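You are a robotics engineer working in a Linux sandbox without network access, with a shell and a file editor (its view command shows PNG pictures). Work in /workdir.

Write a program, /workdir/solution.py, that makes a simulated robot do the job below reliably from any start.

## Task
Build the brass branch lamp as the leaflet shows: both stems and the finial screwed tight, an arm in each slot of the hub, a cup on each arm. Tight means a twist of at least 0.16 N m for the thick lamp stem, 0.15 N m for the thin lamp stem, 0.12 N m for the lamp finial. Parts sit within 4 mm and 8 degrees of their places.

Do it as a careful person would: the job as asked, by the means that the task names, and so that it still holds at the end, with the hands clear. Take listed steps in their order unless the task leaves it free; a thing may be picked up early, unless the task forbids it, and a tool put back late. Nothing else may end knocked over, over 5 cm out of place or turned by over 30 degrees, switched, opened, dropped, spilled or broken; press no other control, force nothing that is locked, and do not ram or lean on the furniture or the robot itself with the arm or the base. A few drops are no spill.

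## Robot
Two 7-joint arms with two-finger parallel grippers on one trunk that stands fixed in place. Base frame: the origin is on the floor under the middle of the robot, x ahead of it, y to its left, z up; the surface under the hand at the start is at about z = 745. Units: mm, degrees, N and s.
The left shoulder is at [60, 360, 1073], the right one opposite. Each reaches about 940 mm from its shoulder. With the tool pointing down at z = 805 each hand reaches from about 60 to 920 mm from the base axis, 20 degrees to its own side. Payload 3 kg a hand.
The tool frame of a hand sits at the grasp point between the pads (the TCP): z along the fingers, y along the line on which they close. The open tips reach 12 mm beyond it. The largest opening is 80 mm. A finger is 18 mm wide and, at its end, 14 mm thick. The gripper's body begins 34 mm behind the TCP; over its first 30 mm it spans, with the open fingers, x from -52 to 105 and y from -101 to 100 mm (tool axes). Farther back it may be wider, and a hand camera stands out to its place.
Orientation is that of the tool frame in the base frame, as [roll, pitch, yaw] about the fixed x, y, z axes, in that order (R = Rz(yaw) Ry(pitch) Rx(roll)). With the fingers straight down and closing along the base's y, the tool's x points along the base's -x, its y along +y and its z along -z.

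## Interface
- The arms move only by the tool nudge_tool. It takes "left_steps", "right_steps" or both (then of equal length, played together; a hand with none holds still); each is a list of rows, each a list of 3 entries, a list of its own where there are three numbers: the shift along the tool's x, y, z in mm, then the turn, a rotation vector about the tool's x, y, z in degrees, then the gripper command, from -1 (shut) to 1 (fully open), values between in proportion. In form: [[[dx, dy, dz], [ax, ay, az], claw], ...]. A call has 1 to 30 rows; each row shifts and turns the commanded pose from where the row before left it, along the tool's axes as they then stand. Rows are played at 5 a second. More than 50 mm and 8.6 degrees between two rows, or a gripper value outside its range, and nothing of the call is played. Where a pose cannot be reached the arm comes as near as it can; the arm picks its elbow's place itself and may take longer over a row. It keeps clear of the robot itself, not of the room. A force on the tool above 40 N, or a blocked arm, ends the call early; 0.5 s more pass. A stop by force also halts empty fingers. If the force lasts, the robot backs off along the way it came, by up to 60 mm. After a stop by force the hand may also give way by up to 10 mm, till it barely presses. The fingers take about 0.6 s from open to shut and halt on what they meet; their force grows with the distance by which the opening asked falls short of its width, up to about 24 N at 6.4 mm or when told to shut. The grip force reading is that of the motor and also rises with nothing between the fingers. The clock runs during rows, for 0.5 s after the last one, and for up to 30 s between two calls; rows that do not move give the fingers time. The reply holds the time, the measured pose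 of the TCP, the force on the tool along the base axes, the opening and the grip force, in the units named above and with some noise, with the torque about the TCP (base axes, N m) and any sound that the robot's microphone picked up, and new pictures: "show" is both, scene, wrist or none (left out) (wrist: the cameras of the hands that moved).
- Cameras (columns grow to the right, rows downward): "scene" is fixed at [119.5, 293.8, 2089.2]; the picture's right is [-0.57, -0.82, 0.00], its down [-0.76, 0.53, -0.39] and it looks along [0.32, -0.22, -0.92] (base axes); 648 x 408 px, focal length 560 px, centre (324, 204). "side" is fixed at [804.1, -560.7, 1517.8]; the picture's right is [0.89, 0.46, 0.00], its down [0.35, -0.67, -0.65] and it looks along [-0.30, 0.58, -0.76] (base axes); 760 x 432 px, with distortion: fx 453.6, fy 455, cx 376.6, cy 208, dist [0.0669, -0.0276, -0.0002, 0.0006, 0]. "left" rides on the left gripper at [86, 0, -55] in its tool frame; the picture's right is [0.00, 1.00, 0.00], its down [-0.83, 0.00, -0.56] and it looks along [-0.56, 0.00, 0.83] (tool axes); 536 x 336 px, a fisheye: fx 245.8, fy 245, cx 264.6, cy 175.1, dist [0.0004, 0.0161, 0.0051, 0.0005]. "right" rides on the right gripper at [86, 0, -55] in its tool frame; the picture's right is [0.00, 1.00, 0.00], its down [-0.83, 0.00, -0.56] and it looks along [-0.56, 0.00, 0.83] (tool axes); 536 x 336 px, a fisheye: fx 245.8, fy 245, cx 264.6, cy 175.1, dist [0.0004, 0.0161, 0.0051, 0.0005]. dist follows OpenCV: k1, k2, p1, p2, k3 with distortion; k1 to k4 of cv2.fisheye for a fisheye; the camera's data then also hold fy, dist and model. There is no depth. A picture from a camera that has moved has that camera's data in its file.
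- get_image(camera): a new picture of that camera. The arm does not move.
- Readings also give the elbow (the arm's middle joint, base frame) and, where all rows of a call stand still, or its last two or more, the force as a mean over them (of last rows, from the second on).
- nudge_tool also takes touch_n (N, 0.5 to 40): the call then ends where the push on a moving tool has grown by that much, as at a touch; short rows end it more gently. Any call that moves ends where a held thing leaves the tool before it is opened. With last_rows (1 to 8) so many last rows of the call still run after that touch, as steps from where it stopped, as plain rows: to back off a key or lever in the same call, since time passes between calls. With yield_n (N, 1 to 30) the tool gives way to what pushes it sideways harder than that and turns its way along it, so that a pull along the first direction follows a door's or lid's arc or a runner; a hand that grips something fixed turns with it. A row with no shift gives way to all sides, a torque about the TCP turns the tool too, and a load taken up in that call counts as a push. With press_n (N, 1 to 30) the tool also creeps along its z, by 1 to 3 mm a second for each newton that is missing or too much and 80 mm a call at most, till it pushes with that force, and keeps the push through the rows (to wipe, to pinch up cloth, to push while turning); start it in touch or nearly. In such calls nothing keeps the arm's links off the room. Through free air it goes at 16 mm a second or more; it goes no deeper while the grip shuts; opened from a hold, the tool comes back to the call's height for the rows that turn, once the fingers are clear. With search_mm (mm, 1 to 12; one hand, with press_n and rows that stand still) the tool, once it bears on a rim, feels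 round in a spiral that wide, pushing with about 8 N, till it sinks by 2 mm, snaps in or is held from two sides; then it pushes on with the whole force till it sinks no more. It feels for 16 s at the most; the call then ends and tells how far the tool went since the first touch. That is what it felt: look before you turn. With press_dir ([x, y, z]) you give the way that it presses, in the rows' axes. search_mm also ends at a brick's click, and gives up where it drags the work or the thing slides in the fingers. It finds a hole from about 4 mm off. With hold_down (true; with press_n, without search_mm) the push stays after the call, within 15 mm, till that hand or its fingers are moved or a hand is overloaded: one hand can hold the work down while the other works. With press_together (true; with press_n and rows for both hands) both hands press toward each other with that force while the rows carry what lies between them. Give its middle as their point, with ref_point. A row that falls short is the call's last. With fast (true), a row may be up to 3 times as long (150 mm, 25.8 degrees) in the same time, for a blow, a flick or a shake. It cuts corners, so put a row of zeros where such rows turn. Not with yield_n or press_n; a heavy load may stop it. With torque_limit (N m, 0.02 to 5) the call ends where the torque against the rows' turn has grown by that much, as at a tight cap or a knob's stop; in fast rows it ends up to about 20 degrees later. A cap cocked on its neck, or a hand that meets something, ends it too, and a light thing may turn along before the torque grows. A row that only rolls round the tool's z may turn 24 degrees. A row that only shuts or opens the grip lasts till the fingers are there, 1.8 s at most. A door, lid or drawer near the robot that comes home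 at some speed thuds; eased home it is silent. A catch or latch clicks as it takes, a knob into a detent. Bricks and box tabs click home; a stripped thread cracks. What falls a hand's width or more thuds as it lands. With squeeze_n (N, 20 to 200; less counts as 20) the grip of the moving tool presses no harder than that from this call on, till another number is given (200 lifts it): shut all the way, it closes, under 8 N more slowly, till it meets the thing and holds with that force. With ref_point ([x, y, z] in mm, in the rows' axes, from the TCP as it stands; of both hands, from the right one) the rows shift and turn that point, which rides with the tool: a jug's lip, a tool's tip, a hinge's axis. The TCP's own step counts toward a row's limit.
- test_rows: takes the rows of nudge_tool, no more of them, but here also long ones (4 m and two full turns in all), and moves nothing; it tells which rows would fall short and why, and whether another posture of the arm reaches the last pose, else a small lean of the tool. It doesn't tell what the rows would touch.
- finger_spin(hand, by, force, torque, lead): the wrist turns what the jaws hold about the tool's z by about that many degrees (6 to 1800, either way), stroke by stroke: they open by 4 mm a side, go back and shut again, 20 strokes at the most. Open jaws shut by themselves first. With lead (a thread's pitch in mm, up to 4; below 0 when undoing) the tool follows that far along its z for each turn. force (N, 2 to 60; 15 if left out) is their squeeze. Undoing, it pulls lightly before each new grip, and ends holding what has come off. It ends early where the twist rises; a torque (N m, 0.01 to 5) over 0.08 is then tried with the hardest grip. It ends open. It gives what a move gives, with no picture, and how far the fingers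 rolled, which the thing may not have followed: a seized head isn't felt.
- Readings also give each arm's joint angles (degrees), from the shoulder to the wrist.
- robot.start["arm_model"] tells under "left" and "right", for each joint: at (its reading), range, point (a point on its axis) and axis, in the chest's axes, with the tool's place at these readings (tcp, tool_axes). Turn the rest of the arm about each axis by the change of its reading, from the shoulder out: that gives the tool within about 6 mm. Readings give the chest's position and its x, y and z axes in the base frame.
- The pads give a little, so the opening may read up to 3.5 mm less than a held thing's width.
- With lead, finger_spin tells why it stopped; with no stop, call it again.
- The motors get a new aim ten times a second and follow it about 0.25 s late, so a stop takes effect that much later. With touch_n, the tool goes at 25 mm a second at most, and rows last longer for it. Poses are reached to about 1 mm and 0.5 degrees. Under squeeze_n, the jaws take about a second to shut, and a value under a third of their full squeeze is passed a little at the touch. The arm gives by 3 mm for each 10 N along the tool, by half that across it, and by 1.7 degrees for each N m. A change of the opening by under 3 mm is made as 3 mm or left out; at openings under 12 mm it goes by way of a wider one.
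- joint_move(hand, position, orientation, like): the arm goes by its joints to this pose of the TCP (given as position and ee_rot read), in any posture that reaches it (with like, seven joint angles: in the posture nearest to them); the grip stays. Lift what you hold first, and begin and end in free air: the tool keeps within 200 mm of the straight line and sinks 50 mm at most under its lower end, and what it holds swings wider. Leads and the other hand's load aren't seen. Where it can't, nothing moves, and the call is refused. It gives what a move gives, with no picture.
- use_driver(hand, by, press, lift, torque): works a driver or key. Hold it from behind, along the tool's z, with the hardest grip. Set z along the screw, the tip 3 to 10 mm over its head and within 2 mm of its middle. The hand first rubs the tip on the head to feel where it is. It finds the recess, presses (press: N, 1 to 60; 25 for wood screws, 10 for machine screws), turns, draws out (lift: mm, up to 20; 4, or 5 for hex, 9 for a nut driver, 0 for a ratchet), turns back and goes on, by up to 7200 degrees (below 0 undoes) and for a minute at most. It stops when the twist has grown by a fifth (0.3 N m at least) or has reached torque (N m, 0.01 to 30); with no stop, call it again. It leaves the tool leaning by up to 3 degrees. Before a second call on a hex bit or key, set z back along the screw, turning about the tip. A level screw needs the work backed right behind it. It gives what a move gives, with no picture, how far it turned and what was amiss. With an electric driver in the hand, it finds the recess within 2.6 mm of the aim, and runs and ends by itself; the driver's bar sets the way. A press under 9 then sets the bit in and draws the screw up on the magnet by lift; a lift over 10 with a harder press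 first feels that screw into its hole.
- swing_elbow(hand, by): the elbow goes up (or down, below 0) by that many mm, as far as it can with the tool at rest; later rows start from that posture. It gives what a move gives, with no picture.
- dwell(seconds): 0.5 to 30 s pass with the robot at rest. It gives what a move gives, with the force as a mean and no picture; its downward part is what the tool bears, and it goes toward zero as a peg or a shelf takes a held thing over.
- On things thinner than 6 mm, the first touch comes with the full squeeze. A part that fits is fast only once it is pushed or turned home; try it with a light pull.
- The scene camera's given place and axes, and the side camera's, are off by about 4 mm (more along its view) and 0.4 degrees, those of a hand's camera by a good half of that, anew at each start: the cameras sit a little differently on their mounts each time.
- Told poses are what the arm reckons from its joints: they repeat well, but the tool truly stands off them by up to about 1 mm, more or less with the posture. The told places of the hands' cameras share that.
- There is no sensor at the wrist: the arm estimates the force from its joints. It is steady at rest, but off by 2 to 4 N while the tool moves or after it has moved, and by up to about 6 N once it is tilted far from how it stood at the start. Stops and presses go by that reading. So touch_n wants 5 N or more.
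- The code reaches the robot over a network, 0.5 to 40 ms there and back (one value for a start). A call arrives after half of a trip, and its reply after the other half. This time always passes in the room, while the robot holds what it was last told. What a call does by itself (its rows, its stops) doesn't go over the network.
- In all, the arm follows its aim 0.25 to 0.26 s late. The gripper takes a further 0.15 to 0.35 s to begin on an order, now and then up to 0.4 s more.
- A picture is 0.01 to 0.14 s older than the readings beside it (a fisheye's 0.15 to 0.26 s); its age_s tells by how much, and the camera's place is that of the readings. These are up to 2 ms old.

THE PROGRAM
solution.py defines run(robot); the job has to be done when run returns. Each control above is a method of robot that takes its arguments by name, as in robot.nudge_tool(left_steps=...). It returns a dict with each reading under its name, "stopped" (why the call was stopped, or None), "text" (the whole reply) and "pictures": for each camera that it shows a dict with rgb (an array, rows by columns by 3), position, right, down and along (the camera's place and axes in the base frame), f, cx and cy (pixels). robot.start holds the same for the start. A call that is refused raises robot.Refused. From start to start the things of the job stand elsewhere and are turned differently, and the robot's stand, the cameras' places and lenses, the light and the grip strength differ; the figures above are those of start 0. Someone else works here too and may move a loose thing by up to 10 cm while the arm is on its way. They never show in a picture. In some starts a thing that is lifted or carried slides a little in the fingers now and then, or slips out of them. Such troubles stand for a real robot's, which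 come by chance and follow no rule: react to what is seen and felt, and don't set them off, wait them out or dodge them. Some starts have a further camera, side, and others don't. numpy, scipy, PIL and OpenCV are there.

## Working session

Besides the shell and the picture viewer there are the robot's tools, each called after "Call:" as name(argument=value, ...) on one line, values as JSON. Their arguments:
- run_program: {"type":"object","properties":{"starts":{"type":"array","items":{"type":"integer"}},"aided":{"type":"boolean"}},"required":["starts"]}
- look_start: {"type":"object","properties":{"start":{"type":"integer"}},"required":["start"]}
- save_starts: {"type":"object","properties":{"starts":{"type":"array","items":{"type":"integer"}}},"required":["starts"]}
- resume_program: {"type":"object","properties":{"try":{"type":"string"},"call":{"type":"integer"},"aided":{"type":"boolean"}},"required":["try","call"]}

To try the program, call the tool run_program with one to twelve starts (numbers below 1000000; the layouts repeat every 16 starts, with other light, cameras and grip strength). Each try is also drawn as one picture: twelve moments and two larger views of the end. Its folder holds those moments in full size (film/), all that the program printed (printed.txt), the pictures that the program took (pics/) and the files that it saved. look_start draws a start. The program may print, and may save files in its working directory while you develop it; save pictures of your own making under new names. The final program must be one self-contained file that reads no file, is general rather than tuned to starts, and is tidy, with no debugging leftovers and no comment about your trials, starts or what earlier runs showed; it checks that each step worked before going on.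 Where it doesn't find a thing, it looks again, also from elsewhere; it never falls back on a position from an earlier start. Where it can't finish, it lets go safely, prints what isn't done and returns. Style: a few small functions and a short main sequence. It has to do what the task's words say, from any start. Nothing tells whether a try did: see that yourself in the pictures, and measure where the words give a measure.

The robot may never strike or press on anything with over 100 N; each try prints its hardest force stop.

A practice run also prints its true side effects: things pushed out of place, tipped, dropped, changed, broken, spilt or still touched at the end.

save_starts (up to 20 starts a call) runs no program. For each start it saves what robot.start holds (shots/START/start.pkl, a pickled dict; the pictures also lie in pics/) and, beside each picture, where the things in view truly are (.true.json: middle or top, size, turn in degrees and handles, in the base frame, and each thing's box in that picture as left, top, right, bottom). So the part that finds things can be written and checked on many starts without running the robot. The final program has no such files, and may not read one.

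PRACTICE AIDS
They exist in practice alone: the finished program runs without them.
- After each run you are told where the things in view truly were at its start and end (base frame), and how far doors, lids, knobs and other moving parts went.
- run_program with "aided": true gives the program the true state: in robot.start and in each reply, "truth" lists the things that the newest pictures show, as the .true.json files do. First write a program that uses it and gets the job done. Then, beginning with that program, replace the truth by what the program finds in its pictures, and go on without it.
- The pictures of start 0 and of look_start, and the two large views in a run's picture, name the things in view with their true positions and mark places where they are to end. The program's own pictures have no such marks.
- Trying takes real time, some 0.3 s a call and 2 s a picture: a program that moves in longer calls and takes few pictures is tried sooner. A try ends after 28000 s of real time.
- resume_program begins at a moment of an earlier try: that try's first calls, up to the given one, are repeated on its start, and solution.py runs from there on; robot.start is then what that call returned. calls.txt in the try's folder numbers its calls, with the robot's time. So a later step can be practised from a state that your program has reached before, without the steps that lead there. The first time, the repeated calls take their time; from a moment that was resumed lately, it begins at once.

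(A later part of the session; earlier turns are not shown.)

View /workdir/v/a.png

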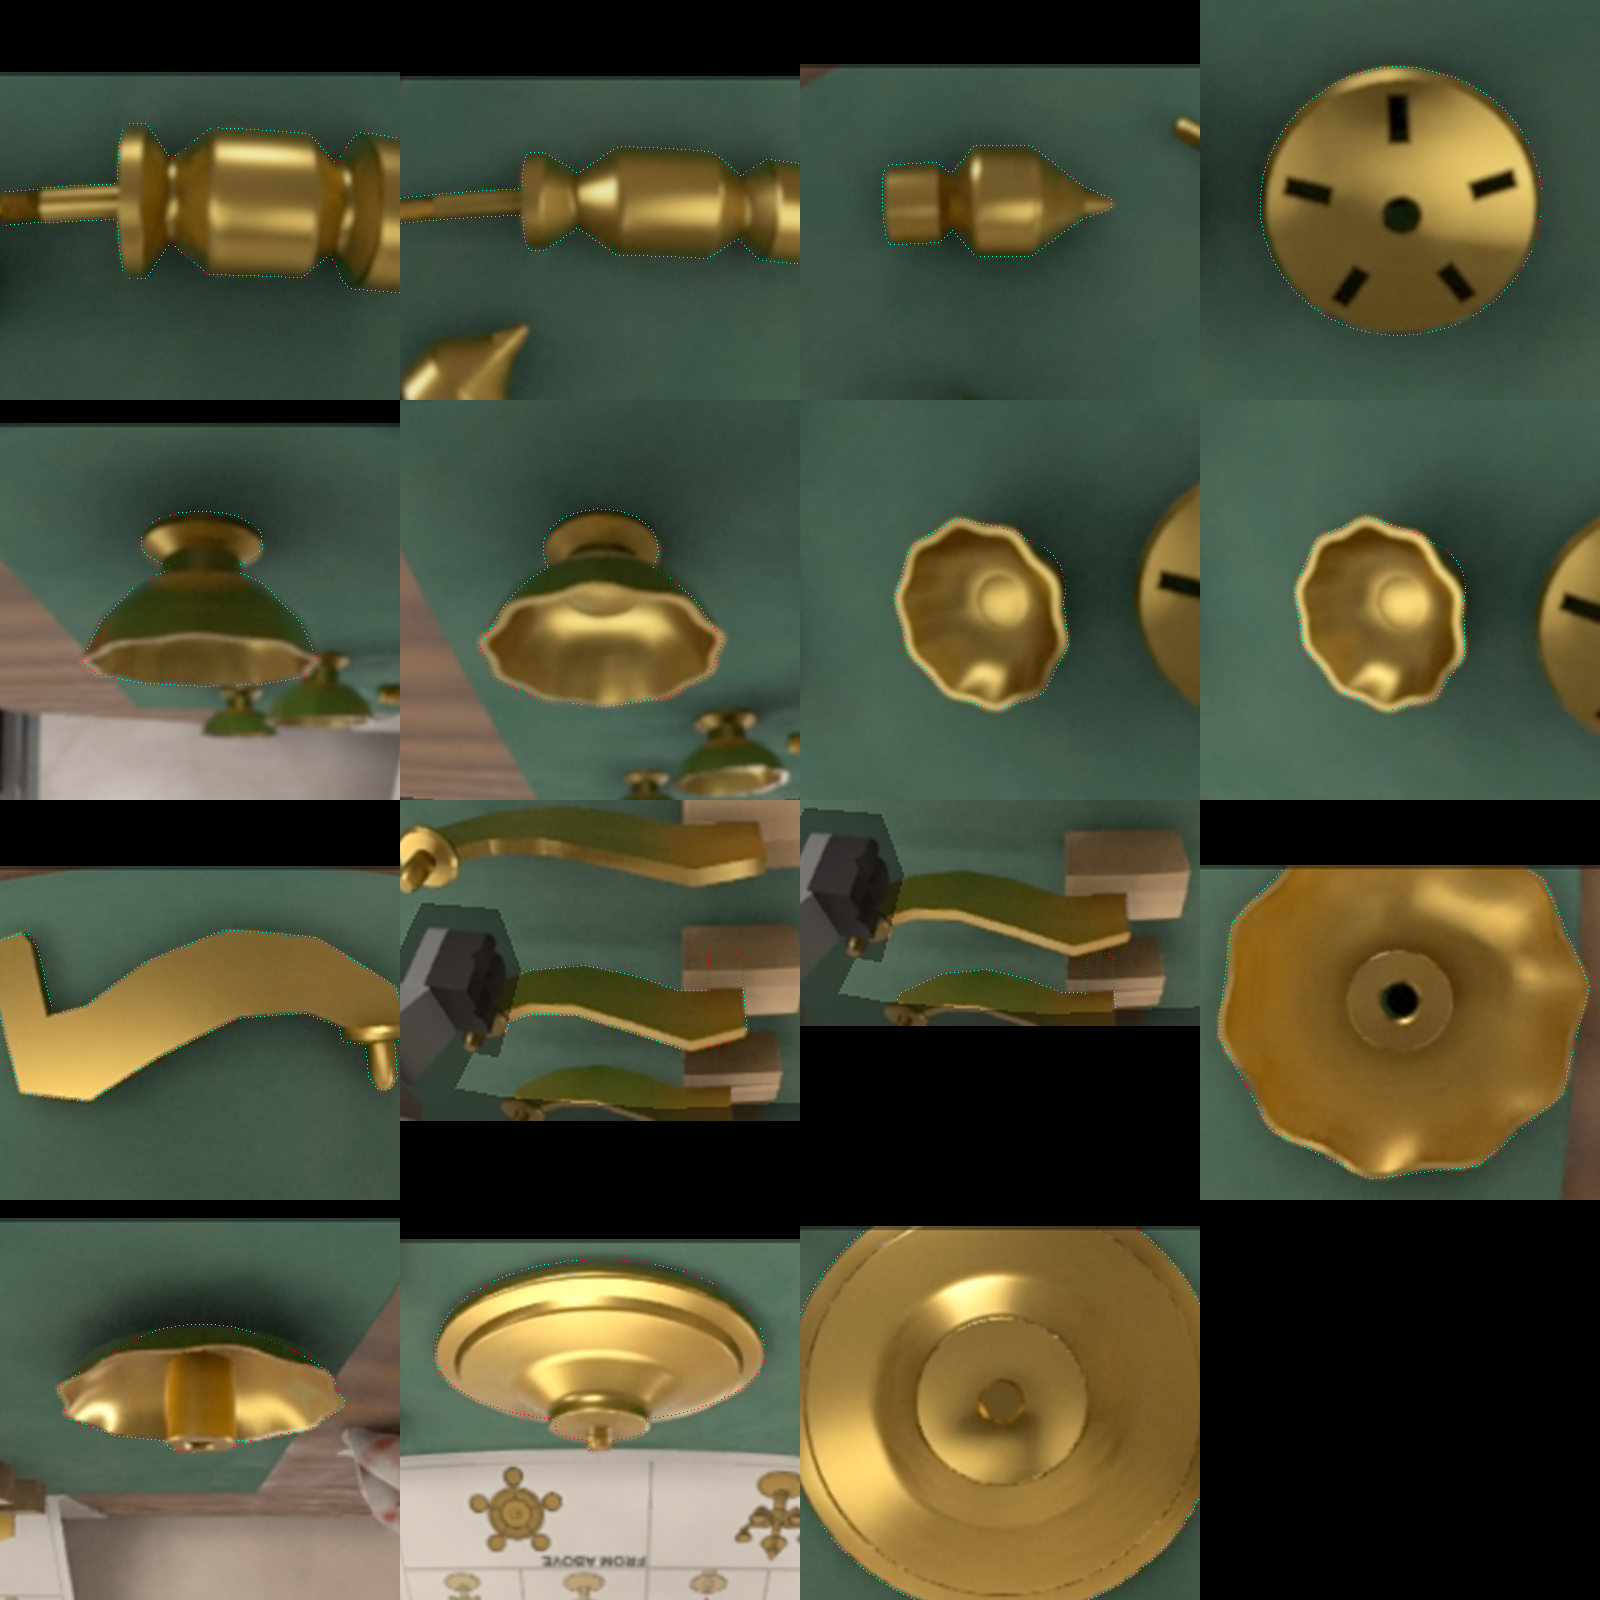

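```bash
cd /workdir && ls -la . src && cat src/a_geom.py src/c_kin.py
```

```text
.:
total 112
drwxr-xr-x  8 agent agent  4096 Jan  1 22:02 .
drwxr-xr-x 22 root  root   4096 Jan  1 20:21 ..
-rw-r--r--  1 agent agent  4506 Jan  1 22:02 ba.py
-rw-r--r--  1 agent agent  2704 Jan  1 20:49 base.py
-rw-r--r--  1 agent agent  1409 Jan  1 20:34 cam.py
-rw-r--r--  1 agent agent  2822 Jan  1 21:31 dev_hand.py
-rw-r--r--  1 agent agent  6316 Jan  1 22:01 dev_shapes.py
-rw-r--r--  1 agent agent   556 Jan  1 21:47 exp.py
-rw-r--r--  1 agent agent  5080 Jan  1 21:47 model11.py
-rw-r--r--  1 agent agent   823 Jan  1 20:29 mont.py
drwxr-xr-x  2 agent agent  4096 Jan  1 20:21 pics
drwxr-xr-x 27 agent agent  4096 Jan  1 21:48 runs
drwxr-xr-x 18 agent agent  4096 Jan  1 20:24 shots
-rw-r--r--  1 agent agent 12950 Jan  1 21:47 solution.py
drwxr-xr-x  2 agent agent  4096 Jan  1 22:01 src
drwxr-xr-x  3 agent agent  4096 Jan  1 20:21 start0
-rw-r--r--  1 agent agent  1245 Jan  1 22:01 t1.py
-rw-r--r--  1 agent agent   391 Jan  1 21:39 t2.py
-rw-r--r--  1 agent agent   807 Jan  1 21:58 t3.py
-rw-r--r--  1 agent agent   754 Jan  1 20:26 tr.py
drwxr-xr-x  2 agent agent  4096 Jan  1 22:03 v

src:
total 32
drwxr-xr-x 2 agent agent 4096 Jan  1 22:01 .
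drwxr-xr-x 8 agent agent 4096 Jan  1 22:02 ..
-rw-r--r-- 1 agent agent 1994 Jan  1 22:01 a_geom.py
-rw-r--r-- 1 agent agent 5922 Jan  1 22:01 b_search.py
-rw-r--r-- 1 agent agent 6461 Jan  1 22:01 b_vision.py
-rw-r--r-- 1 agent agent 2649 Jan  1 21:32 c_kin.py
"""Builds the brass branch lamp in the leaflet's order.

Poses are 4 x 4 matrices in the base frame; lengths are in mm and angles in degrees.
"""
import time
import warnings

import cv2
import numpy as np
from scipy.spatial.transform import Rotation

X, Y, Z = np.eye(3)


# ---------------------------------------------------------------- poses

def pose(rotation=np.eye(3), position=(0, 0, 0)):
    rotation, position = np.asarray(rotation, float), np.asarray(position, float)
    out = np.zeros(np.broadcast_shapes(rotation.shape[:-2], position.shape[:-1]) + (4, 4))
    out[..., :3, :3], out[..., :3, 3], out[..., 3, 3] = rotation, position, 1
    return out


def shift(x=0, y=0, z=0):
    return pose(position=np.stack(np.broadcast_arrays(x, y, z), -1))


def turn(axis, angle=1):
    vector = np.multiply.outer(angle, axis)
    matrices = Rotation.from_rotvec(vector.reshape(-1, 3), degrees=True).as_matrix()
    return pose(matrices.reshape(vector.shape + (3,)))


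def inverse(frame):
    return np.linalg.inv(frame)


def apply(frame, points):
    """One point, or rows of points, carried by a pose or by each of many poses."""
    moved = np.asarray(points) @ np.swapaxes(frame[..., :3, :3], -1, -2)
    return moved + (frame[..., :3, 3] if np.ndim(points) == 1 else frame[..., None, :3, 3])


def rotation_vector(frame):
    return Rotation.from_matrix(frame[..., :3, :3]).as_rotvec(degrees=True)


def norm(vectors):
    return np.linalg.norm(vectors, axis=-1)


def gap(a, b):
    """The distance and the angle between two poses."""
    return norm(a[..., :3, 3] - b[..., :3, 3]), norm(rotation_vector(inverse(a) @ b))


def line(a, b, step=45, angle=8):
    """Poses from a, left out, straight to b."""
    count = int(np.ceil(max(np.divide(gap(a, b), (step, angle)).max(), 1)))
    share = np.arange(1, count + 1) / count
    path = a @ turn(rotation_vector(inverse(a) @ b), share)
    path[:, :3, 3] += np.outer(share, b[:3, 3] - a[:3, 3])
    return path


DOWN = turn(Y, 180)


# ---------------------------------------------------------------- arms

class Chain:
    """The kinematics of one arm."""

    def __init__(self, start, name):
        model = start["arm_model"][name]
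        chest = pose(np.transpose(start["chest axes"]), start["chest position"])
        axes = np.array(model["axis"]) @ chest[:3, :3].T
        self.axes = axes / norm(axes)[:, None]
        self.points = apply(chest, model["point"])
        self.cross = np.cross(np.eye(3), self.axes[:, None])
        self.at = np.array(model["at"])
        self.low, self.high = np.transpose(model["range"])
        axes = Rotation.from_matrix(np.transpose(model["tool_axes"])).as_matrix()
        self.tool = chest @ pose(axes, model["tcp"])

    def forward(self, joints):
        """The tool's poses, and the points and axes of the joints, for rows of joint angles."""
        angle = np.radians(joints - self.at)[..., None, None]
        turns = np.eye(3) + np.sin(angle) * self.cross + (1 - np.cos(angle)) * (self.cross @ self.cross)
        moves = pose(turns, self.points - (turns @ self.points[..., None])[..., 0])
        for i in range(1, 7):
            moves[:, i] = moves[:, i - 1] @ moves[:, i]
        points = apply(moves, self.points[:, None])[:, :, 0]
        return moves[:, 6] @ self.tool, points, (moves[..., :3, :3] @ self.axes[..., None])[..., 0]

    def solve(self, goals, seeds, rounds=20, margin=10):
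        """Joint angles near the seeds for the tool's poses, and whether they reach these."""
        joints = np.array(np.broadcast_to(seeds, (len(goals), 7)), float)
        for i in range(rounds):
            tool, points, axes = self.forward(joints)
            error = np.hstack([(goals - tool)[:, :3, 3] / 300,
                               np.radians(rotation_vector(goals @ inverse(tool)))])
            slope = np.concatenate([np.cross(axes, tool[:, None, :3, 3] - points) / 300, axes], 2)
            across = np.swapaxes(slope, 1, 2)
            pull = -np.radians(joints) * [0, 0, 0.4, 0, 0, 0, 0] * (i < rounds - 5)
            wanted = error[..., None] - across @ pull[..., None]
            step = pull + (slope @ np.linalg.solve(across @ slope + 2e-3 * np.eye(6), wanted))[..., 0]
            joints += np.degrees(step) / np.maximum(1, np.abs(step).max(1, keepdims=True) / 0.6)
            joints[:, :6] = np.clip(joints[:, :6], self.low[:6] + margin, self.high[:6] - margin)
        middle = (self.low[6] + self.high[6]) / 2
        joints[:, 6] = middle + (joints[:, 6] - middle + 180) % 360 - 180
        return joints, (norm(error) < 0.003) & (np.abs(joints[:, 6] - middle) < self.high[6] - middle - margin)
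```

```bash
cd /workdir && cat src/b_vision.py src/b_search.py
```

```text
# ---------------------------------------------------------------- pictures

class View:
    """One picture of a hand camera, with the hands that it shows blanked out."""

    def __init__(self, picture, hand=None, blanked=()):
        self.hand = hand
        self.told = pose(np.transpose([picture[k] for k in ("right", "down", "along")]), picture["position"])
        self.focal = np.array([picture["f"], picture["fy"]])
        self.centre = np.array([picture["cx"], picture["cy"]])
        self.bend = np.r_[picture["dist"][3::-1], 1]
        rgb = cv2.GaussianBlur(picture["rgb"].astype(np.float32), (0, 0), 0.5)
        red, green, blue = cv2.split(rgb + 3)
        brass = (np.minimum(0.58 * green, 0.8 * green - 0.21 * red) - blue) / green
        self.layers = np.dstack([rgb, np.clip(0.5 + brass / 0.2, 0, 1)])
        rows, columns = np.indices(green.shape)
        self.open = (np.hypot(columns - self.centre[0], rows - self.centre[1]) < 1.12 * self.focal[0]).astype(np.uint8)
        self.open[[0, 1, -2, -1]] = self.open[:, [0, 1, -2, -1]] = 0
        for corners in blanked:
            self.blank(corners)

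    @property
    def frame(self):
        return self.told @ self.hand.camera_error

    def project(self, points):
        frame = self.frame
        local = (points - frame[:3, 3]) @ frame[:3, :3]
        off = np.hypot(local[..., 0], local[..., 1]) + 1e-9
        angle = np.arctan2(off, local[..., 2])
        scale = angle * np.polyval(self.bend, np.minimum(angle, 1.4) ** 2) / off
        return self.centre + self.focal * local[..., :2] * scale[..., None]

    def blank(self, corners):
        if ((corners - self.frame[:3, 3]) @ self.frame[:3, 2]).min() > 0:
            cv2.fillConvexPoly(self.open, cv2.convexHull(np.rint(self.project(corners)).astype(np.int32)), 0)

    def sample(self, pixels, layers=None):
        layers = self.layers if layers is None else layers
        return cv2.remap(layers, pixels.astype(np.float32), None, cv2.INTER_LINEAR)


def outline(view, shape, place):
    """Points on the outline of a shape, in its own frame, and their outward normals in the picture."""
    pixels = view.project(apply(place, shape.corners)).astype(np.float32)
    hulls = [first + cv2.convexHull(pixels[first:last], returnPoints=False)[:, 0] for first, last in shape.spans]
    tail, head = np.concatenate(hulls), np.concatenate([np.roll(hull, -1) for hull in hulls])
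    run = pixels[head] - pixels[tail]
    length = norm(run) + 1e-9
    normals = run[:, ::-1] * [1, -1] / length[:, None]
    ends = np.cumsum(length)
    marks = np.arange(0.1, ends[-1], max(2, ends[-1] / 900))
    edge = np.searchsorted(ends, marks)
    share = ((ends[edge] - marks) / length[edge])[:, None]
    spots = pixels[head[edge]] - share * run[edge]
    beyond = (spots + 0.2 * normals[edge]) @ normals.T - (pixels[tail] * normals).sum(1)
    starts = np.cumsum([0] + [len(hull) for hull in hulls[:-1]])
    keep = np.maximum.reduceat(beyond, starts, axis=1).min(1) > 0
    keep &= view.sample(spots[None], view.open)[0] > 0
    edge, share = edge[keep], share[keep]
    outline.last = tail[edge], head[edge], share   #DEV
    return share * shape.corners[tail[edge]] + (1 - share) * shape.corners[head[edge]], normals[edge]


def find_edges(view, pixels, normals, reach):
    """How far along each normal the brass ends, how plain that edge is, and whether brass goes on there."""
    offsets = np.arange(-reach - 2, reach + 2.1, 0.5)
    profile = view.sample(pixels[:, None] + offsets[:, None] * normals[:, None])
    change = profile[:, 5:-3, :3] - profile[:, 3:-5, :3]
    gleam = change @ BRASS_COLOUR
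    change = np.sqrt(np.maximum((change ** 2).sum(2) - 0.9 * gleam ** 2, 0))
    brass = profile[..., 3]
    step = np.maximum(brass[:, :-8], brass[:, 2:-6]) - np.minimum(brass[:, 8:], brass[:, 6:-2])
    score = change / (change.max(1, keepdims=True) + 1e-6) * np.clip(2 * step - 0.4, 0, 1)
    score /= 1 + (offsets[4:-4] / (1.5 * reach)) ** 2
    best = np.clip(score.argmax(1), 1, score.shape[1] - 2)
    rows = np.arange(len(best))
    before, peak, after = (score[rows, best + i] for i in (-1, 0, 1))
    fine = np.clip((after - before) / (2 * (2 * peak - before - after) + 1e-6), -1, 1)
    middle = len(offsets) // 2
    return offsets[4 + best] + 0.5 * fine, peak > 0.3, brass[:, middle - 3:middle + 5].min(1) > 0.5


def measure(view, shape, place, reach):
    """Weighted errors of a shape's outline, their slopes and points, and the outline's support and length."""
    local, normals = outline(view, shape, place)
    if not len(local):
        return np.zeros(0), np.zeros((0, 3)), local, 0, 0
    points = apply(place, local)
    pixels = view.project(points + np.vstack([np.zeros(3), 0.1 * np.eye(3)])[:, None])
    error, plain, hidden = find_edges(view, pixels[0], normals, reach)
    weight = plain / np.sqrt(1 + (error / (0.22 * reach)) ** 2) / (EDGE_NOISE * (0.4 + 0.2 * reach))
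    weight *= np.clip(1.2 - np.abs(error) / reach, 0, 0.5) * 2
    slopes = ((pixels[1:] - pixels[0]) * normals).sum(2).T / 0.1
    good = plain & (np.abs(error) < 1.3)
    measure.last = pixels[0], normals, error, weight   #DEV
    return weight * error, weight[:, None] * slopes, points, good.sum(), (good | ~hidden).sum()


def twist_slopes(slopes, points, frame):
    """The slopes for shifts along and turns about a frame's axes."""
    turns = np.radians(np.cross(points - frame[:3, 3], slopes))
    return np.hstack([slopes @ frame[:3, :3], turns @ frame[:3, :3]])


def twist(change):
    return shift(*change[:3]) @ turn(change[3:])


def fit(shape, guess, views, doubt, axes=np.eye(4), reaches=(8, 6, 4, 3, 3)):
    """Fits a shape's outline to the views; returns its pose and the share of the outline that matches.

    doubt is the guess's uncertainty along and about the axes.
    """
    pivot = pose(axes[:3, :3], apply(guess, shape.middle))
    prior, change, place = np.diag(np.array(doubt, float) ** -2), np.zeros(6), guess
    for reach in reaches:
        errors, slopes, points, good, seen = zip(*[measure(view, shape, place, reach) for view in views])
        slopes = twist_slopes(np.vstack(slopes), np.vstack(points), pose(axes[:3, :3], pivot[:3, 3] + pivot[:3, :3] @ change[:3]))
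        change += np.linalg.solve(slopes.T @ slopes + prior, slopes.T @ np.concatenate(errors) - prior @ change)
        place = pivot @ twist(change) @ inverse(pivot) @ guess
    return place, sum(good) / (sum(seen) + 8)


# ---------------------------------------------------------------- finding the parts

class Brass:
    """How surely each small cell over the board is brass, from what several views show along it."""

    CELL = np.array([2.0, 2.0, 4.0])

    def __init__(self, views, board):
        self.origin = np.r_[board - [280, 520], TABLE - 4]
        size = (280, 520, 29)
        axes = [self.origin[i] + 2 * (np.arange(0, size[i], 4) + 1.5) for i in (0, 1)]
        coarse = np.stack(np.meshgrid(self.origin[2] + 4 * np.arange(size[2]), *axes, indexing="ij"), -1)
        total, count = np.zeros((2, size[2], size[0], size[1]), np.float32)
        for view in views:
            brass = cv2.dilate(view.layers[..., 3], np.ones((2, 2))) * view.open
            layers = np.dstack([brass, view.open]).astype(np.float32)
            for level, pixels in enumerate(view.project(coarse[..., [1, 2, 0]]).astype(np.float32)):
                seen = view.sample(cv2.resize(pixels, None, fx=4, fy=4), layers)
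                total[level] += seen[..., 0]
                count[level] += seen[..., 1]
        self.cells = np.ascontiguousarray(np.moveaxis((total / np.maximum(count, 2)) ** 2, 0, 2))
        self.free = np.zeros(size[:2], np.uint8)
        self.free[45:230, 45:-45] = 1

    def index(self, offsets):
        return np.rint(offsets / self.CELL).astype(int) @ (np.array(self.cells.strides) // 4)

    def claim(self, points):
        for x, y in np.rint((points[:, :2] - self.origin[:2]) / 2).astype(int):
            self.free[max(x - 1, 0):x + 2, max(y - 1, 0):y + 2] = 0

    def match(self, rest):
        """Scores and poses of a part that rests in this way, one for each place where it might."""
        level = int(round((rest.height - self.origin[2]) / 4))
        cells = np.argwhere((self.cells[:, :, level] > 0.4) & (self.free > 0))
        spots = np.c_[cells * 2 + self.origin[:2], np.full(len(cells), rest.height)]
        flat, anchors = self.cells.ravel(), self.index(spots - self.origin)[:, None, None]
        inner = flat[anchors + self.index(rest.inner[:, :12])].mean(2)
        spot, yaw = np.nonzero(inner > 0.5)
        scores = (flat[anchors[spot, 0] + self.index(rest.inner)[yaw]].mean(1)
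                  - flat[anchors[spot, 0] + self.index(rest.outer)[yaw]].mean(1))
        keep = scores > 0.3
        return scores[keep], pose(position=spots[spot[keep]]) @ rest.poses[yaw[keep]]


class Rest:
    """A way for a part to rest, with points on it and round it, at every yaw."""

    def __init__(self, shape, attitude, floor=BOARD):
        points = apply(attitude, shape.cloud)
        anchor = apply(attitude, shape.core)
        self.height = floor + anchor[2] - points[:, 2].min()
        points -= anchor
        around = apply(turn(Z, np.arange(0, 360, 45)), 5 * X)[:, None] + points
        around = around.reshape(-1, 3)[cKDTree(points[:, :2]).query(around.reshape(-1, 3)[:, :2])[0] > 4.3]
        upright = abs(attitude[2, 2]) > 0.999 and shape.round
        yaws = turn(Z, np.arange(0, 1 if upright else 360, 8))
        self.inner, self.outer = (apply(yaws, np.random.default_rng(0).choice(p, 70)) for p in (points, around))
        self.poses = yaws @ shift(*-anchor) @ attitude


def search(brass, views, shape, wanted):
    """Finds up to so many parts of a shape; returns their poses."""
    matches = [brass.match(rest) for rest in shape.rests]
    found = []
    for _ in range(wanted + 3):
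        top = max(matches, key=lambda match: match[0].max(initial=0))
        if len(found) == wanted or not top[0].any():
            break
        spot = apply(top[1][top[0].argmax()], shape.middle)[:2]
        fits = []
        for scores, poses in matches:
            near = norm(apply(poses, shape.middle)[:, :2] - spot) < 12
            if (scores * near).max(initial=0) > 0.75 * top[0].max():
                fits.append(fit(shape, poses[(scores * near).argmax()], views, [6, 6, 4, 6, 6, 15], reaches=(8, 6, 5, 4, 3, 3)))
                fits[-1] += ((scores * near).max(),)  #DEV
        place, support = max(fits, key=lambda result: result[1])[:2]
        search.log.append((shape, place, [(round(f[1],2), round(float(f[2]),2)) for f in fits]))  #DEV
        if support > 0.45:
            found.append(place)
            brass.claim(apply(place, shape.cloud))
        for scores, poses in matches:
            cores = np.rint((apply(poses, shape.core)[:, :2] - brass.origin[:2]) / 2).astype(int)
            scores *= brass.free[tuple(cores.T)] & (norm(apply(poses, shape.middle)[:, :2] - spot) > 8)
    return found
search.log = []  #DEV


def calibrate(views, parts, reaches=(10, 8, 6, 4, 3, 3)):
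    """Finds how the cameras sit on their mounts, along with the poses of parts that stand on the board."""
    hands = list(dict.fromkeys(view.hand for view in views))
    doubt = [3, 3, 3, 0.4, 0.4, 0.4] * len(hands) + [9, 9, 0.2, 0.2, 0.2, 20] * len(parts)
    prior = np.diag(np.array(doubt) ** -2.0)
    change = np.zeros((len(hands) + len(parts), 6))
    for reach in reaches:
        normal, pull = prior.copy(), -prior @ change.ravel()
        for number, (shape, place) in enumerate(parts, len(hands)):
            place = shift(*change[number, :3]) @ place @ turn(change[number, 3:])
            for view in views:
                errors, slopes, points, _, _ = measure(view, shape, place, reach)
                rows = np.zeros((len(errors),) + change.shape)
                rows[:, number] = twist_slopes(slopes, points, pose(position=place[:3, 3]))
                rows[:, hands.index(view.hand)] = -twist_slopes(slopes, points, view.frame)
                rows = rows.reshape(len(errors), change.size)
                normal += rows.T @ rows
                pull += rows.T @ errors
        change += np.linalg.solve(normal, pull).reshape(-1, 6)
        for hand, error in zip(hands, change):
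            hand.camera_error = twist(error)
    return change  #DEV
```

```bash
cd /workdir && cat dev_shapes.py t1.py dev_hand.py
```

```text
BRASS_COLOUR = np.array([0.76, 0.6, 0.25])
EDGE_NOISE=1.0
class Shape:
    def __init__(s,pieces):
        s.pieces=pieces; s.corners=np.vstack(pieces); e=np.cumsum([len(p) for p in pieces]); s.spans=list(zip(e-[len(p) for p in pieces],e))
        s.middle=(s.corners.min(0)+s.corners.max(0))/2
def ring(r,z,lobe=0,n=None):
    n=n or 40
    a=np.arange(n)*2*np.pi/n; r=r+lobe*np.cos(10*a)
    return np.stack([r*np.cos(a),r*np.sin(a),z+0*a],1)
def lathe(*groups,n=None):
    return [np.vstack([ring(*p,n=n) for p in g]) for g in groups]
def plate(pts,t): return np.array([(u,y,v) for u,v in pts for y in (-t/2,t/2)])
PAR=dict(
 thick=dict(r0=18,z1=10,rn=9.5,z2=16,r1=16,z3=22,z4=44,rm=9.5,z5=51,r2=17,z6=56,z7=60,rs=3.8,z8=79,rt=3.2,z9=90),
 thin=dict(r0=12,z1=10,rn=7,z2=17,r1=12.5,z3=24,z4=45,rm=6,z5=53,r2=11,z6=60,z7=64,rs=2.8,z8=84,rt=2.4,z9=94),
 finial=dict(r0=9,z1=11,rn=6,z2=14,r1=12.5,z3=19,z4=31,rm=3,z5=41,rt=.7,z9=48),
 hub=dict(r0=30,z1=20,r1=28,z9=22),
 dish=dict(r0=20,r1=30,z1=7,r2=36,z2=15,lobe=1,rb=9,z9=24),
 cup=dict(r0=10,z0=1.5,rn=6.5,z1=4,z2=8,r1=13,z3=12,r2=19,z4=19,r3=22,z9=27,lobe=.6),
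 foot=dict(r0=66,z1=4,r1=61,z2=8,r2=40,z3=14,rn=15,z4=26,rb=18,z5=28,z6=32,rs=4.5,z9=41,ra=66),
 arm=dict(t=4.2,u0=-43,u1=-33.5,vb=-22.5,vc=-19.5,c=1.2,v0=10,u2=-28.5,v2=15,u3=-13.5,v3=9.3,u4=4.4,v4=4.2,u5=17.5,v5=5.5,u6=24.5,v6=9.3,u7=37,u8=36.3,v8=2.3,u9=21.5,v9=-9.3,ua=5,va=-13,ub=-11.3,vbb=-9.8,uc=-24.5,vs=-4,up=32,rd=8,vd=12.3,rp=3,vp=20.5,vt=23,rq=1.5),
)
def build(k,p):
    from types import SimpleNamespace as N
    p=N(**p)
    if k in('thick','thin'):
        P=lathe([(p.r0,0),(p.r0,p.z1),(p.rn,p.z2)],[(p.rn,p.z2),(p.r1,p.z3),(p.r1,p.z4),(p.rm,p.z5)],[(p.rm,p.z5),(p.r2,p.z6),(p.r2,p.z7)],n=24)+lathe([(p.rs,p.z7),(p.rs,p.z8)],[(p.rt,p.z8),(p.rt,p.z9)],n=12)
    if k=='finial': P=lathe([(p.r0,0),(p.r0,p.z1),(p.rn,p.z2)],[(p.rn,p.z2),(p.r1,p.z3),(p.r1,p.z4),(p.rm,p.z5)],n=24)+lathe([(p.rm,p.z5),(p.rt,p.z9)],n=12)
    if k=='hub': P=lathe([(p.r0,0),(p.r0,p.z1),(p.r1,p.z9)])
    if k=='dish': P=lathe([(p.r0,0),(p.r1,p.z1,p.lobe/2),(p.r2,p.z2,p.lobe)],[(p.rb,0),(p.rb,p.z9)])
    if k=='cup': P=lathe([(p.r0,0),(p.r0,p.z0),(p.rn,p.z1)],[(p.rn,p.z1),(p.rn,p.z2)],n=20)+lathe([(p.rn,p.z2),(p.r1,p.z3),(p.r2,p.z4,p.lobe/2),(p.r3,p.z9,p.lobe)])
    if k=='foot': P=lathe([(p.ra,0),(p.r0,p.z1),(p.r1,p.z2),(p.r2,p.z3)],n=60)+lathe([(p.r2,p.z3),(p.rn,p.z4)],[(p.rn,p.z4),(p.rb,p.z5),(p.rb,p.z6)],n=24)+lathe([(p.rs,p.z6),(p.rs,p.z9)],n=12)
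    if k=='arm':
        P=[plate(q,p.t) for q in ([(p.u0,p.vs),(p.u0,p.vc),(p.u0+p.c,p.vb),(p.u1-p.c,p.vb),(p.u1,p.vc),(p.u1,p.vs)],
           [(p.u0,p.vs),(p.u0,p.v0),(p.u2,p.v2),(p.u3,p.v3),(p.uc,p.vs)],
           [(p.uc,p.vs),(p.u3,p.v3),(p.u4,p.v4),(p.ua,p.va),(p.ub,p.vbb)],
           [(p.u4,p.v4),(p.u5,p.v5),(p.u9,p.v9),(p.ua,p.va)],
           [(p.u5,p.v5),(p.u6,p.v6),(p.u7,p.v6),(p.u8,p.v8),(p.u9,p.v9)])]
        P+=[q+[p.up,0,0] for q in lathe([(p.rd,p.v6),(p.rd,p.vd)],[(p.rp,p.vd),(p.rp,p.vp),(p.rq,p.vt)],n=16)]
    return Shape(P)
SHAPES={k:build(k,p) for k,p in PAR.items()}
def box(x,y,z): return np.array([(a,b,c) for a in x for b in y for c in z],float)
def finger_boxes(w,m=2):
    out=[]
    for s in (-1,1):
        out+= [box((-9-m,9+m),(s*(w/2-m),s*(w/2+15+m)),(-8-m,12+m)), np.vstack([box((-10-m,10+m),(s*(w/2+6-m),s*(w/2+15+m)),(-7,-7)),box((-11-m,11+m),(s*(w/2+13-m),s*(w/2+27+m)),(-22,-36))])]
    return out
class Cam:
    def __init__(s): s.camera_error=np.eye(4)
MOUNT=pose(np.transpose([[0,1,0],[-0.829,0,-0.559],[-0.559,0,0.829]]),[86,0,-55])
import json
def loadview(f,cam,w=80):
    d=json.load(open(f+'.json')); d['rgb']=cv2.imread(f+'.png')[:,:,::-1].copy()
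    v=View(d,cam); T=v.told@inverse(MOUNT); v.name=f
    for b in finger_boxes(w)+[box((-28,28),(y,y+20),(-34,-60)) for y in range(-100,100,20)]: v.blank(apply(T,b))
    return v
def draw(v,items,s=3,roi=None,reach=3):
    im=cv2.resize((255*(np.clip(v.layers[...,2::-1],0,255)/255)**.7*(0.6+0.4*v.open[...,None])).astype('uint8'),None,fx=s,fy=s,interpolation=cv2.INTER_CUBIC)
    for sh,T in items:
        if not measure(v,sh,T,reach)[0].size: continue
        px,n,e,w=measure.last
        for p,nn,ee,ww in zip(px,n,e,w):
            cv2.circle(im,tuple(np.rint((p+.5)*s-.5).astype(int)),1 if s>2 else 0,(255,255,0) if ww>0 and abs(ee)<1.3 else (0,0,255),-1)
    if roi is not None:
        c=np.rint(v.project(np.array(roi[0],float))*s).astype(int); h=roi[1]
        im=np.pad(im,((1000,1000),(1000,1000),(0,0)))[c[1]+1000-h:c[1]+1000+h,c[0]+1000-h:c[0]+1000+h]
    return im
np.set_printoptions(precision=2,suppress=True,linewidth=170)
from scipy.spatial import ConvexHull, cKDTree
TABLE,BOARD=745,753
def skin(pieces,step=2.5):
    out=[]
    hulls=[ConvexHull(p) for p in pieces]
    rng=np.random.default_rng(0)
    for h in hulls:
        tri=h.points[h.simplices]; area=norm(np.cross(tri[:,1]-tri[:,0],tri[:,2]-tri[:,0]))/2
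        n=int(area.sum()*6/step**2); k=rng.choice(len(tri),n,p=area/area.sum())
        out+=[h.points,(rng.dirichlet([1,1,1],n)[:,None]@tri[k])[:,0]]
    P=np.vstack(out)
    return P[np.sort(np.unique(np.floor(P/step),axis=0,return_index=True)[1])]
ATT=dict(thick=[(Y,0),(Y,90)],thin=[(Y,0),(Y,90)],finial=[(Y,0),(Y,92)],hub=[(Y,0),(Y,180),(Y,90)],dish=[(Y,0),(Y,162)],cup=[(Y,0),(Y,180),(Y,66)],foot=[(Y,0)],
 arm=[(Y,0),(Y,14),(X,90),(X,-90),(X,90,771),(X,-90,771)])
CORE=dict(thick=[0,0,30],thin=[0,0,33],finial=[0,0,24],hub=[0,0,11],dish=[0,0,10],cup=[0,0,20],foot=[0,0,5],arm=[-3,0,-3])
def finish():
  for k,s in SHAPES.items():
    s.cloud=skin(s.pieces); s.core=np.array(CORE[k],float); s.round=k!='arm'; s.name=k
    s.rests=[Rest(s,turn(a[0],a[1]),*a[2:]) for a in ATT[k]]
import glob
from tr import truth
BOARDS={}
def dataset(s):
    cams={'left':Cam(),'right':Cam()}
    vs={n:[loadview(f[:-4],cams[n]) for f in sorted(glob.glob(f'runs/010_start{s}/pics/0*_{n}.png'))[1:9]] for n in cams}
    b=[float(x) for x in open(f'runs/010_start{s}/printed.txt').readline().split()[-2:]]
    return cams,vs,np.array(b)
COUNT=dict(foot=1,dish=1,hub=1,cup=5,thick=1,thin=1,arm=5,finial=1)
def tmatch(s,k,c):
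    ts=[t for t in truth(s%16) if k in t['name'].replace('lamp ','').split() or (k=='cup' and 'cup' in t['name'])]
    if not ts: return None
    return min(ts,key=lambda t:norm(np.array(t['centre'])-c))
exec(open('src/a_geom.py').read()+open('src/b_vision.py').read()+open('dev_shapes.py').read()+open('src/b_search.py').read())
import sys,pickle
t=time.time(); finish(); print('finish',time.time()-t,{k:len(s.cloud) for k,s in SHAPES.items()})
res={}
for s in map(int,sys.argv[1:]):
    cams,vs,b=dataset(s); allv=vs['left']+vs['right']; over=vs['left'][:4]+vs['right'][:4]
    t=time.time(); br=Brass(over,b); t1=time.time()
    parts=[(SHAPES[k],T) for k in ('foot','dish','hub','cup') for T in search(br,over,SHAPES[k],COUNT[k])]; t2=time.time()
    ch=calibrate(allv,parts); t3=time.time(); print(s,len(parts),ch[:2].ravel())
    search.log.clear(); br=Brass(over,b)
    parts=[(k,T) for k in COUNT for T in search(br,over,SHAPES[k],COUNT[k])]; print('  times %.1f %.1f %.1f %.1f'%(t1-t,t2-t1,t3-t2,time.time()-t3),len(parts))
    for sh,T,f in search.log:
        c=apply(T,sh.middle); tt=tmatch(s,sh.name,c)
        if tt is None: continue
        d=c-tt['centre']; tilt=np.degrees(np.arccos(T[2,2]))
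        if len(sys.argv)<3 or norm(d)>2.5 or max(f)[0]<.7 or abs(tilt-tt['tilt'])>5: print('   ',sh.name,c.round(),d,'tilt %.0f'%tilt,tt['tilt'],[(float(a),b) for a,b in f])
    res[s]=(ch[:2],parts)
pickle.dump(res,open('v/res.pkl','wb'))

np.set_printoptions(precision=1,suppress=True,linewidth=170)
warnings.simplefilter('ignore')
LOG=open('log.txt','w')
def log(*a): print(*a,file=LOG,flush=True)
class Hand:
    def __init__(s,robot,name):
        s.r=robot; s.n=name
        import pickle
        st=robot.start if 'arm_model' in robot.start else pickle.loads(MODEL)
        s.chain=Chain(st,name); s.read(robot.start); s.aim=s.pose; s.g=s.w/40-1 if robot.start[name+'_grasp_force']<5 else -1
    def read(s,r):
        s.last=r; s.pose=pose(Rotation.from_euler('xyz',r[s.n+'_ee_rot'],degrees=True).as_matrix(),r[s.n+'_position']); s.q=np.array(r[s.n+'_joint angles']); s.w=r[s.n+'_grip_width']
    def say(s,tag=''):
        l=s.last; log(tag,s.n[0],'t',l['t'],s.pose[:3,3],l[s.n+'_ee_rot'],'F',l[s.n+'_force'],l[s.n+'_wrist_torque'],'w',s.w,l[s.n+'_grasp_force'],'q',s.q.round(),l.get('heard',''),(l['stopped'] or '')[:90])
    def play(s,path,wait=0,tag='',**k):
        rows=[]
        for T in path:
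            d=inverse(s.aim)@T; rows.append([d[:3,3].tolist(),rotation_vector(d).tolist(),s.g]); s.aim=T
        rows+=[[[0,0,0],[0,0,0],s.g]]*wait
        k.setdefault('show','none')
        for i in range(0,len(rows),30):
            s.read(s.r.nudge_tool(**{s.n+'_steps':rows[i:i+30]},**k))
            if s.last['stopped']: s.aim=s.pose; break
        if 'press_n' in k: s.aim=s.pose
        g=gap(s.pose,s.aim)
        s.say(tag+(' SHORT %.0f %.0f'%g if g[0]>2 or g[1]>2 else ''))
        if g[0]>10: s.aim=s.pose
    def go(s,T,step=45,angle=8,**k): s.play(line(s.aim,T,step,angle),**k)
    def up(s,d,**k): s.go(shift(z=d)@s.aim,**k)
    def ik(s,T):
        q,ok=s.chain.solve(T[None],s.q)
        if not ok[0]: q,ok=s.chain.solve(T[None],s.chain.at)
        if not ok[0]: log('NO IK',T[:3,3],q)
        return q[0]
    def travel(s,T,fast=False,**k):
        q=s.ik(T); k3=3 if fast else 1
        fine=s.chain.forward(np.linspace(s.q,q,30))[0]; d,a=gap(fine[:-1],fine[1:]); n=int(np.ceil(max(d.max()/44,a.max()/7.6)*29/k3))
        path=s.chain.forward(np.linspace(s.q,q,n+1)[1:])[0]; path[-1]=T
        s.play(path,tag='travel%d'%n,**(dict(fast=True) if fast else {}),**k); log('    planned',q.round())
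    def grip(s,w,**k): s.g=w/40-1; s.play([],wait=1,tag='grip',**k)
    def twist(s,deg,lead=0,**k):
        n=int(np.ceil(abs(deg)/22)); f=np.arange(1,n+1)/n
        s.play(s.aim@turn(Z,deg*f)@shift(z=lead*deg*f/360),tag='twist',**k)
    def pic(s,cam=None): return s.r.get_image(camera=cam or s.n)
def tru(r,names=('foot','stem','hub','dish','finial')):
    log('   T',[(t['name'].replace('lamp ','').replace('slotted ','')[:5],[int(x) for x in t['centre']],int(t['yaw']),t['tilt']) for t in r.get('truth',[]) if any(n in t['name'] for n in names) and (t['centre'][2]>770)])
def down(x,y,z,yaw=0): return shift(x,y,z)@turn(Z,yaw)@DOWN
```

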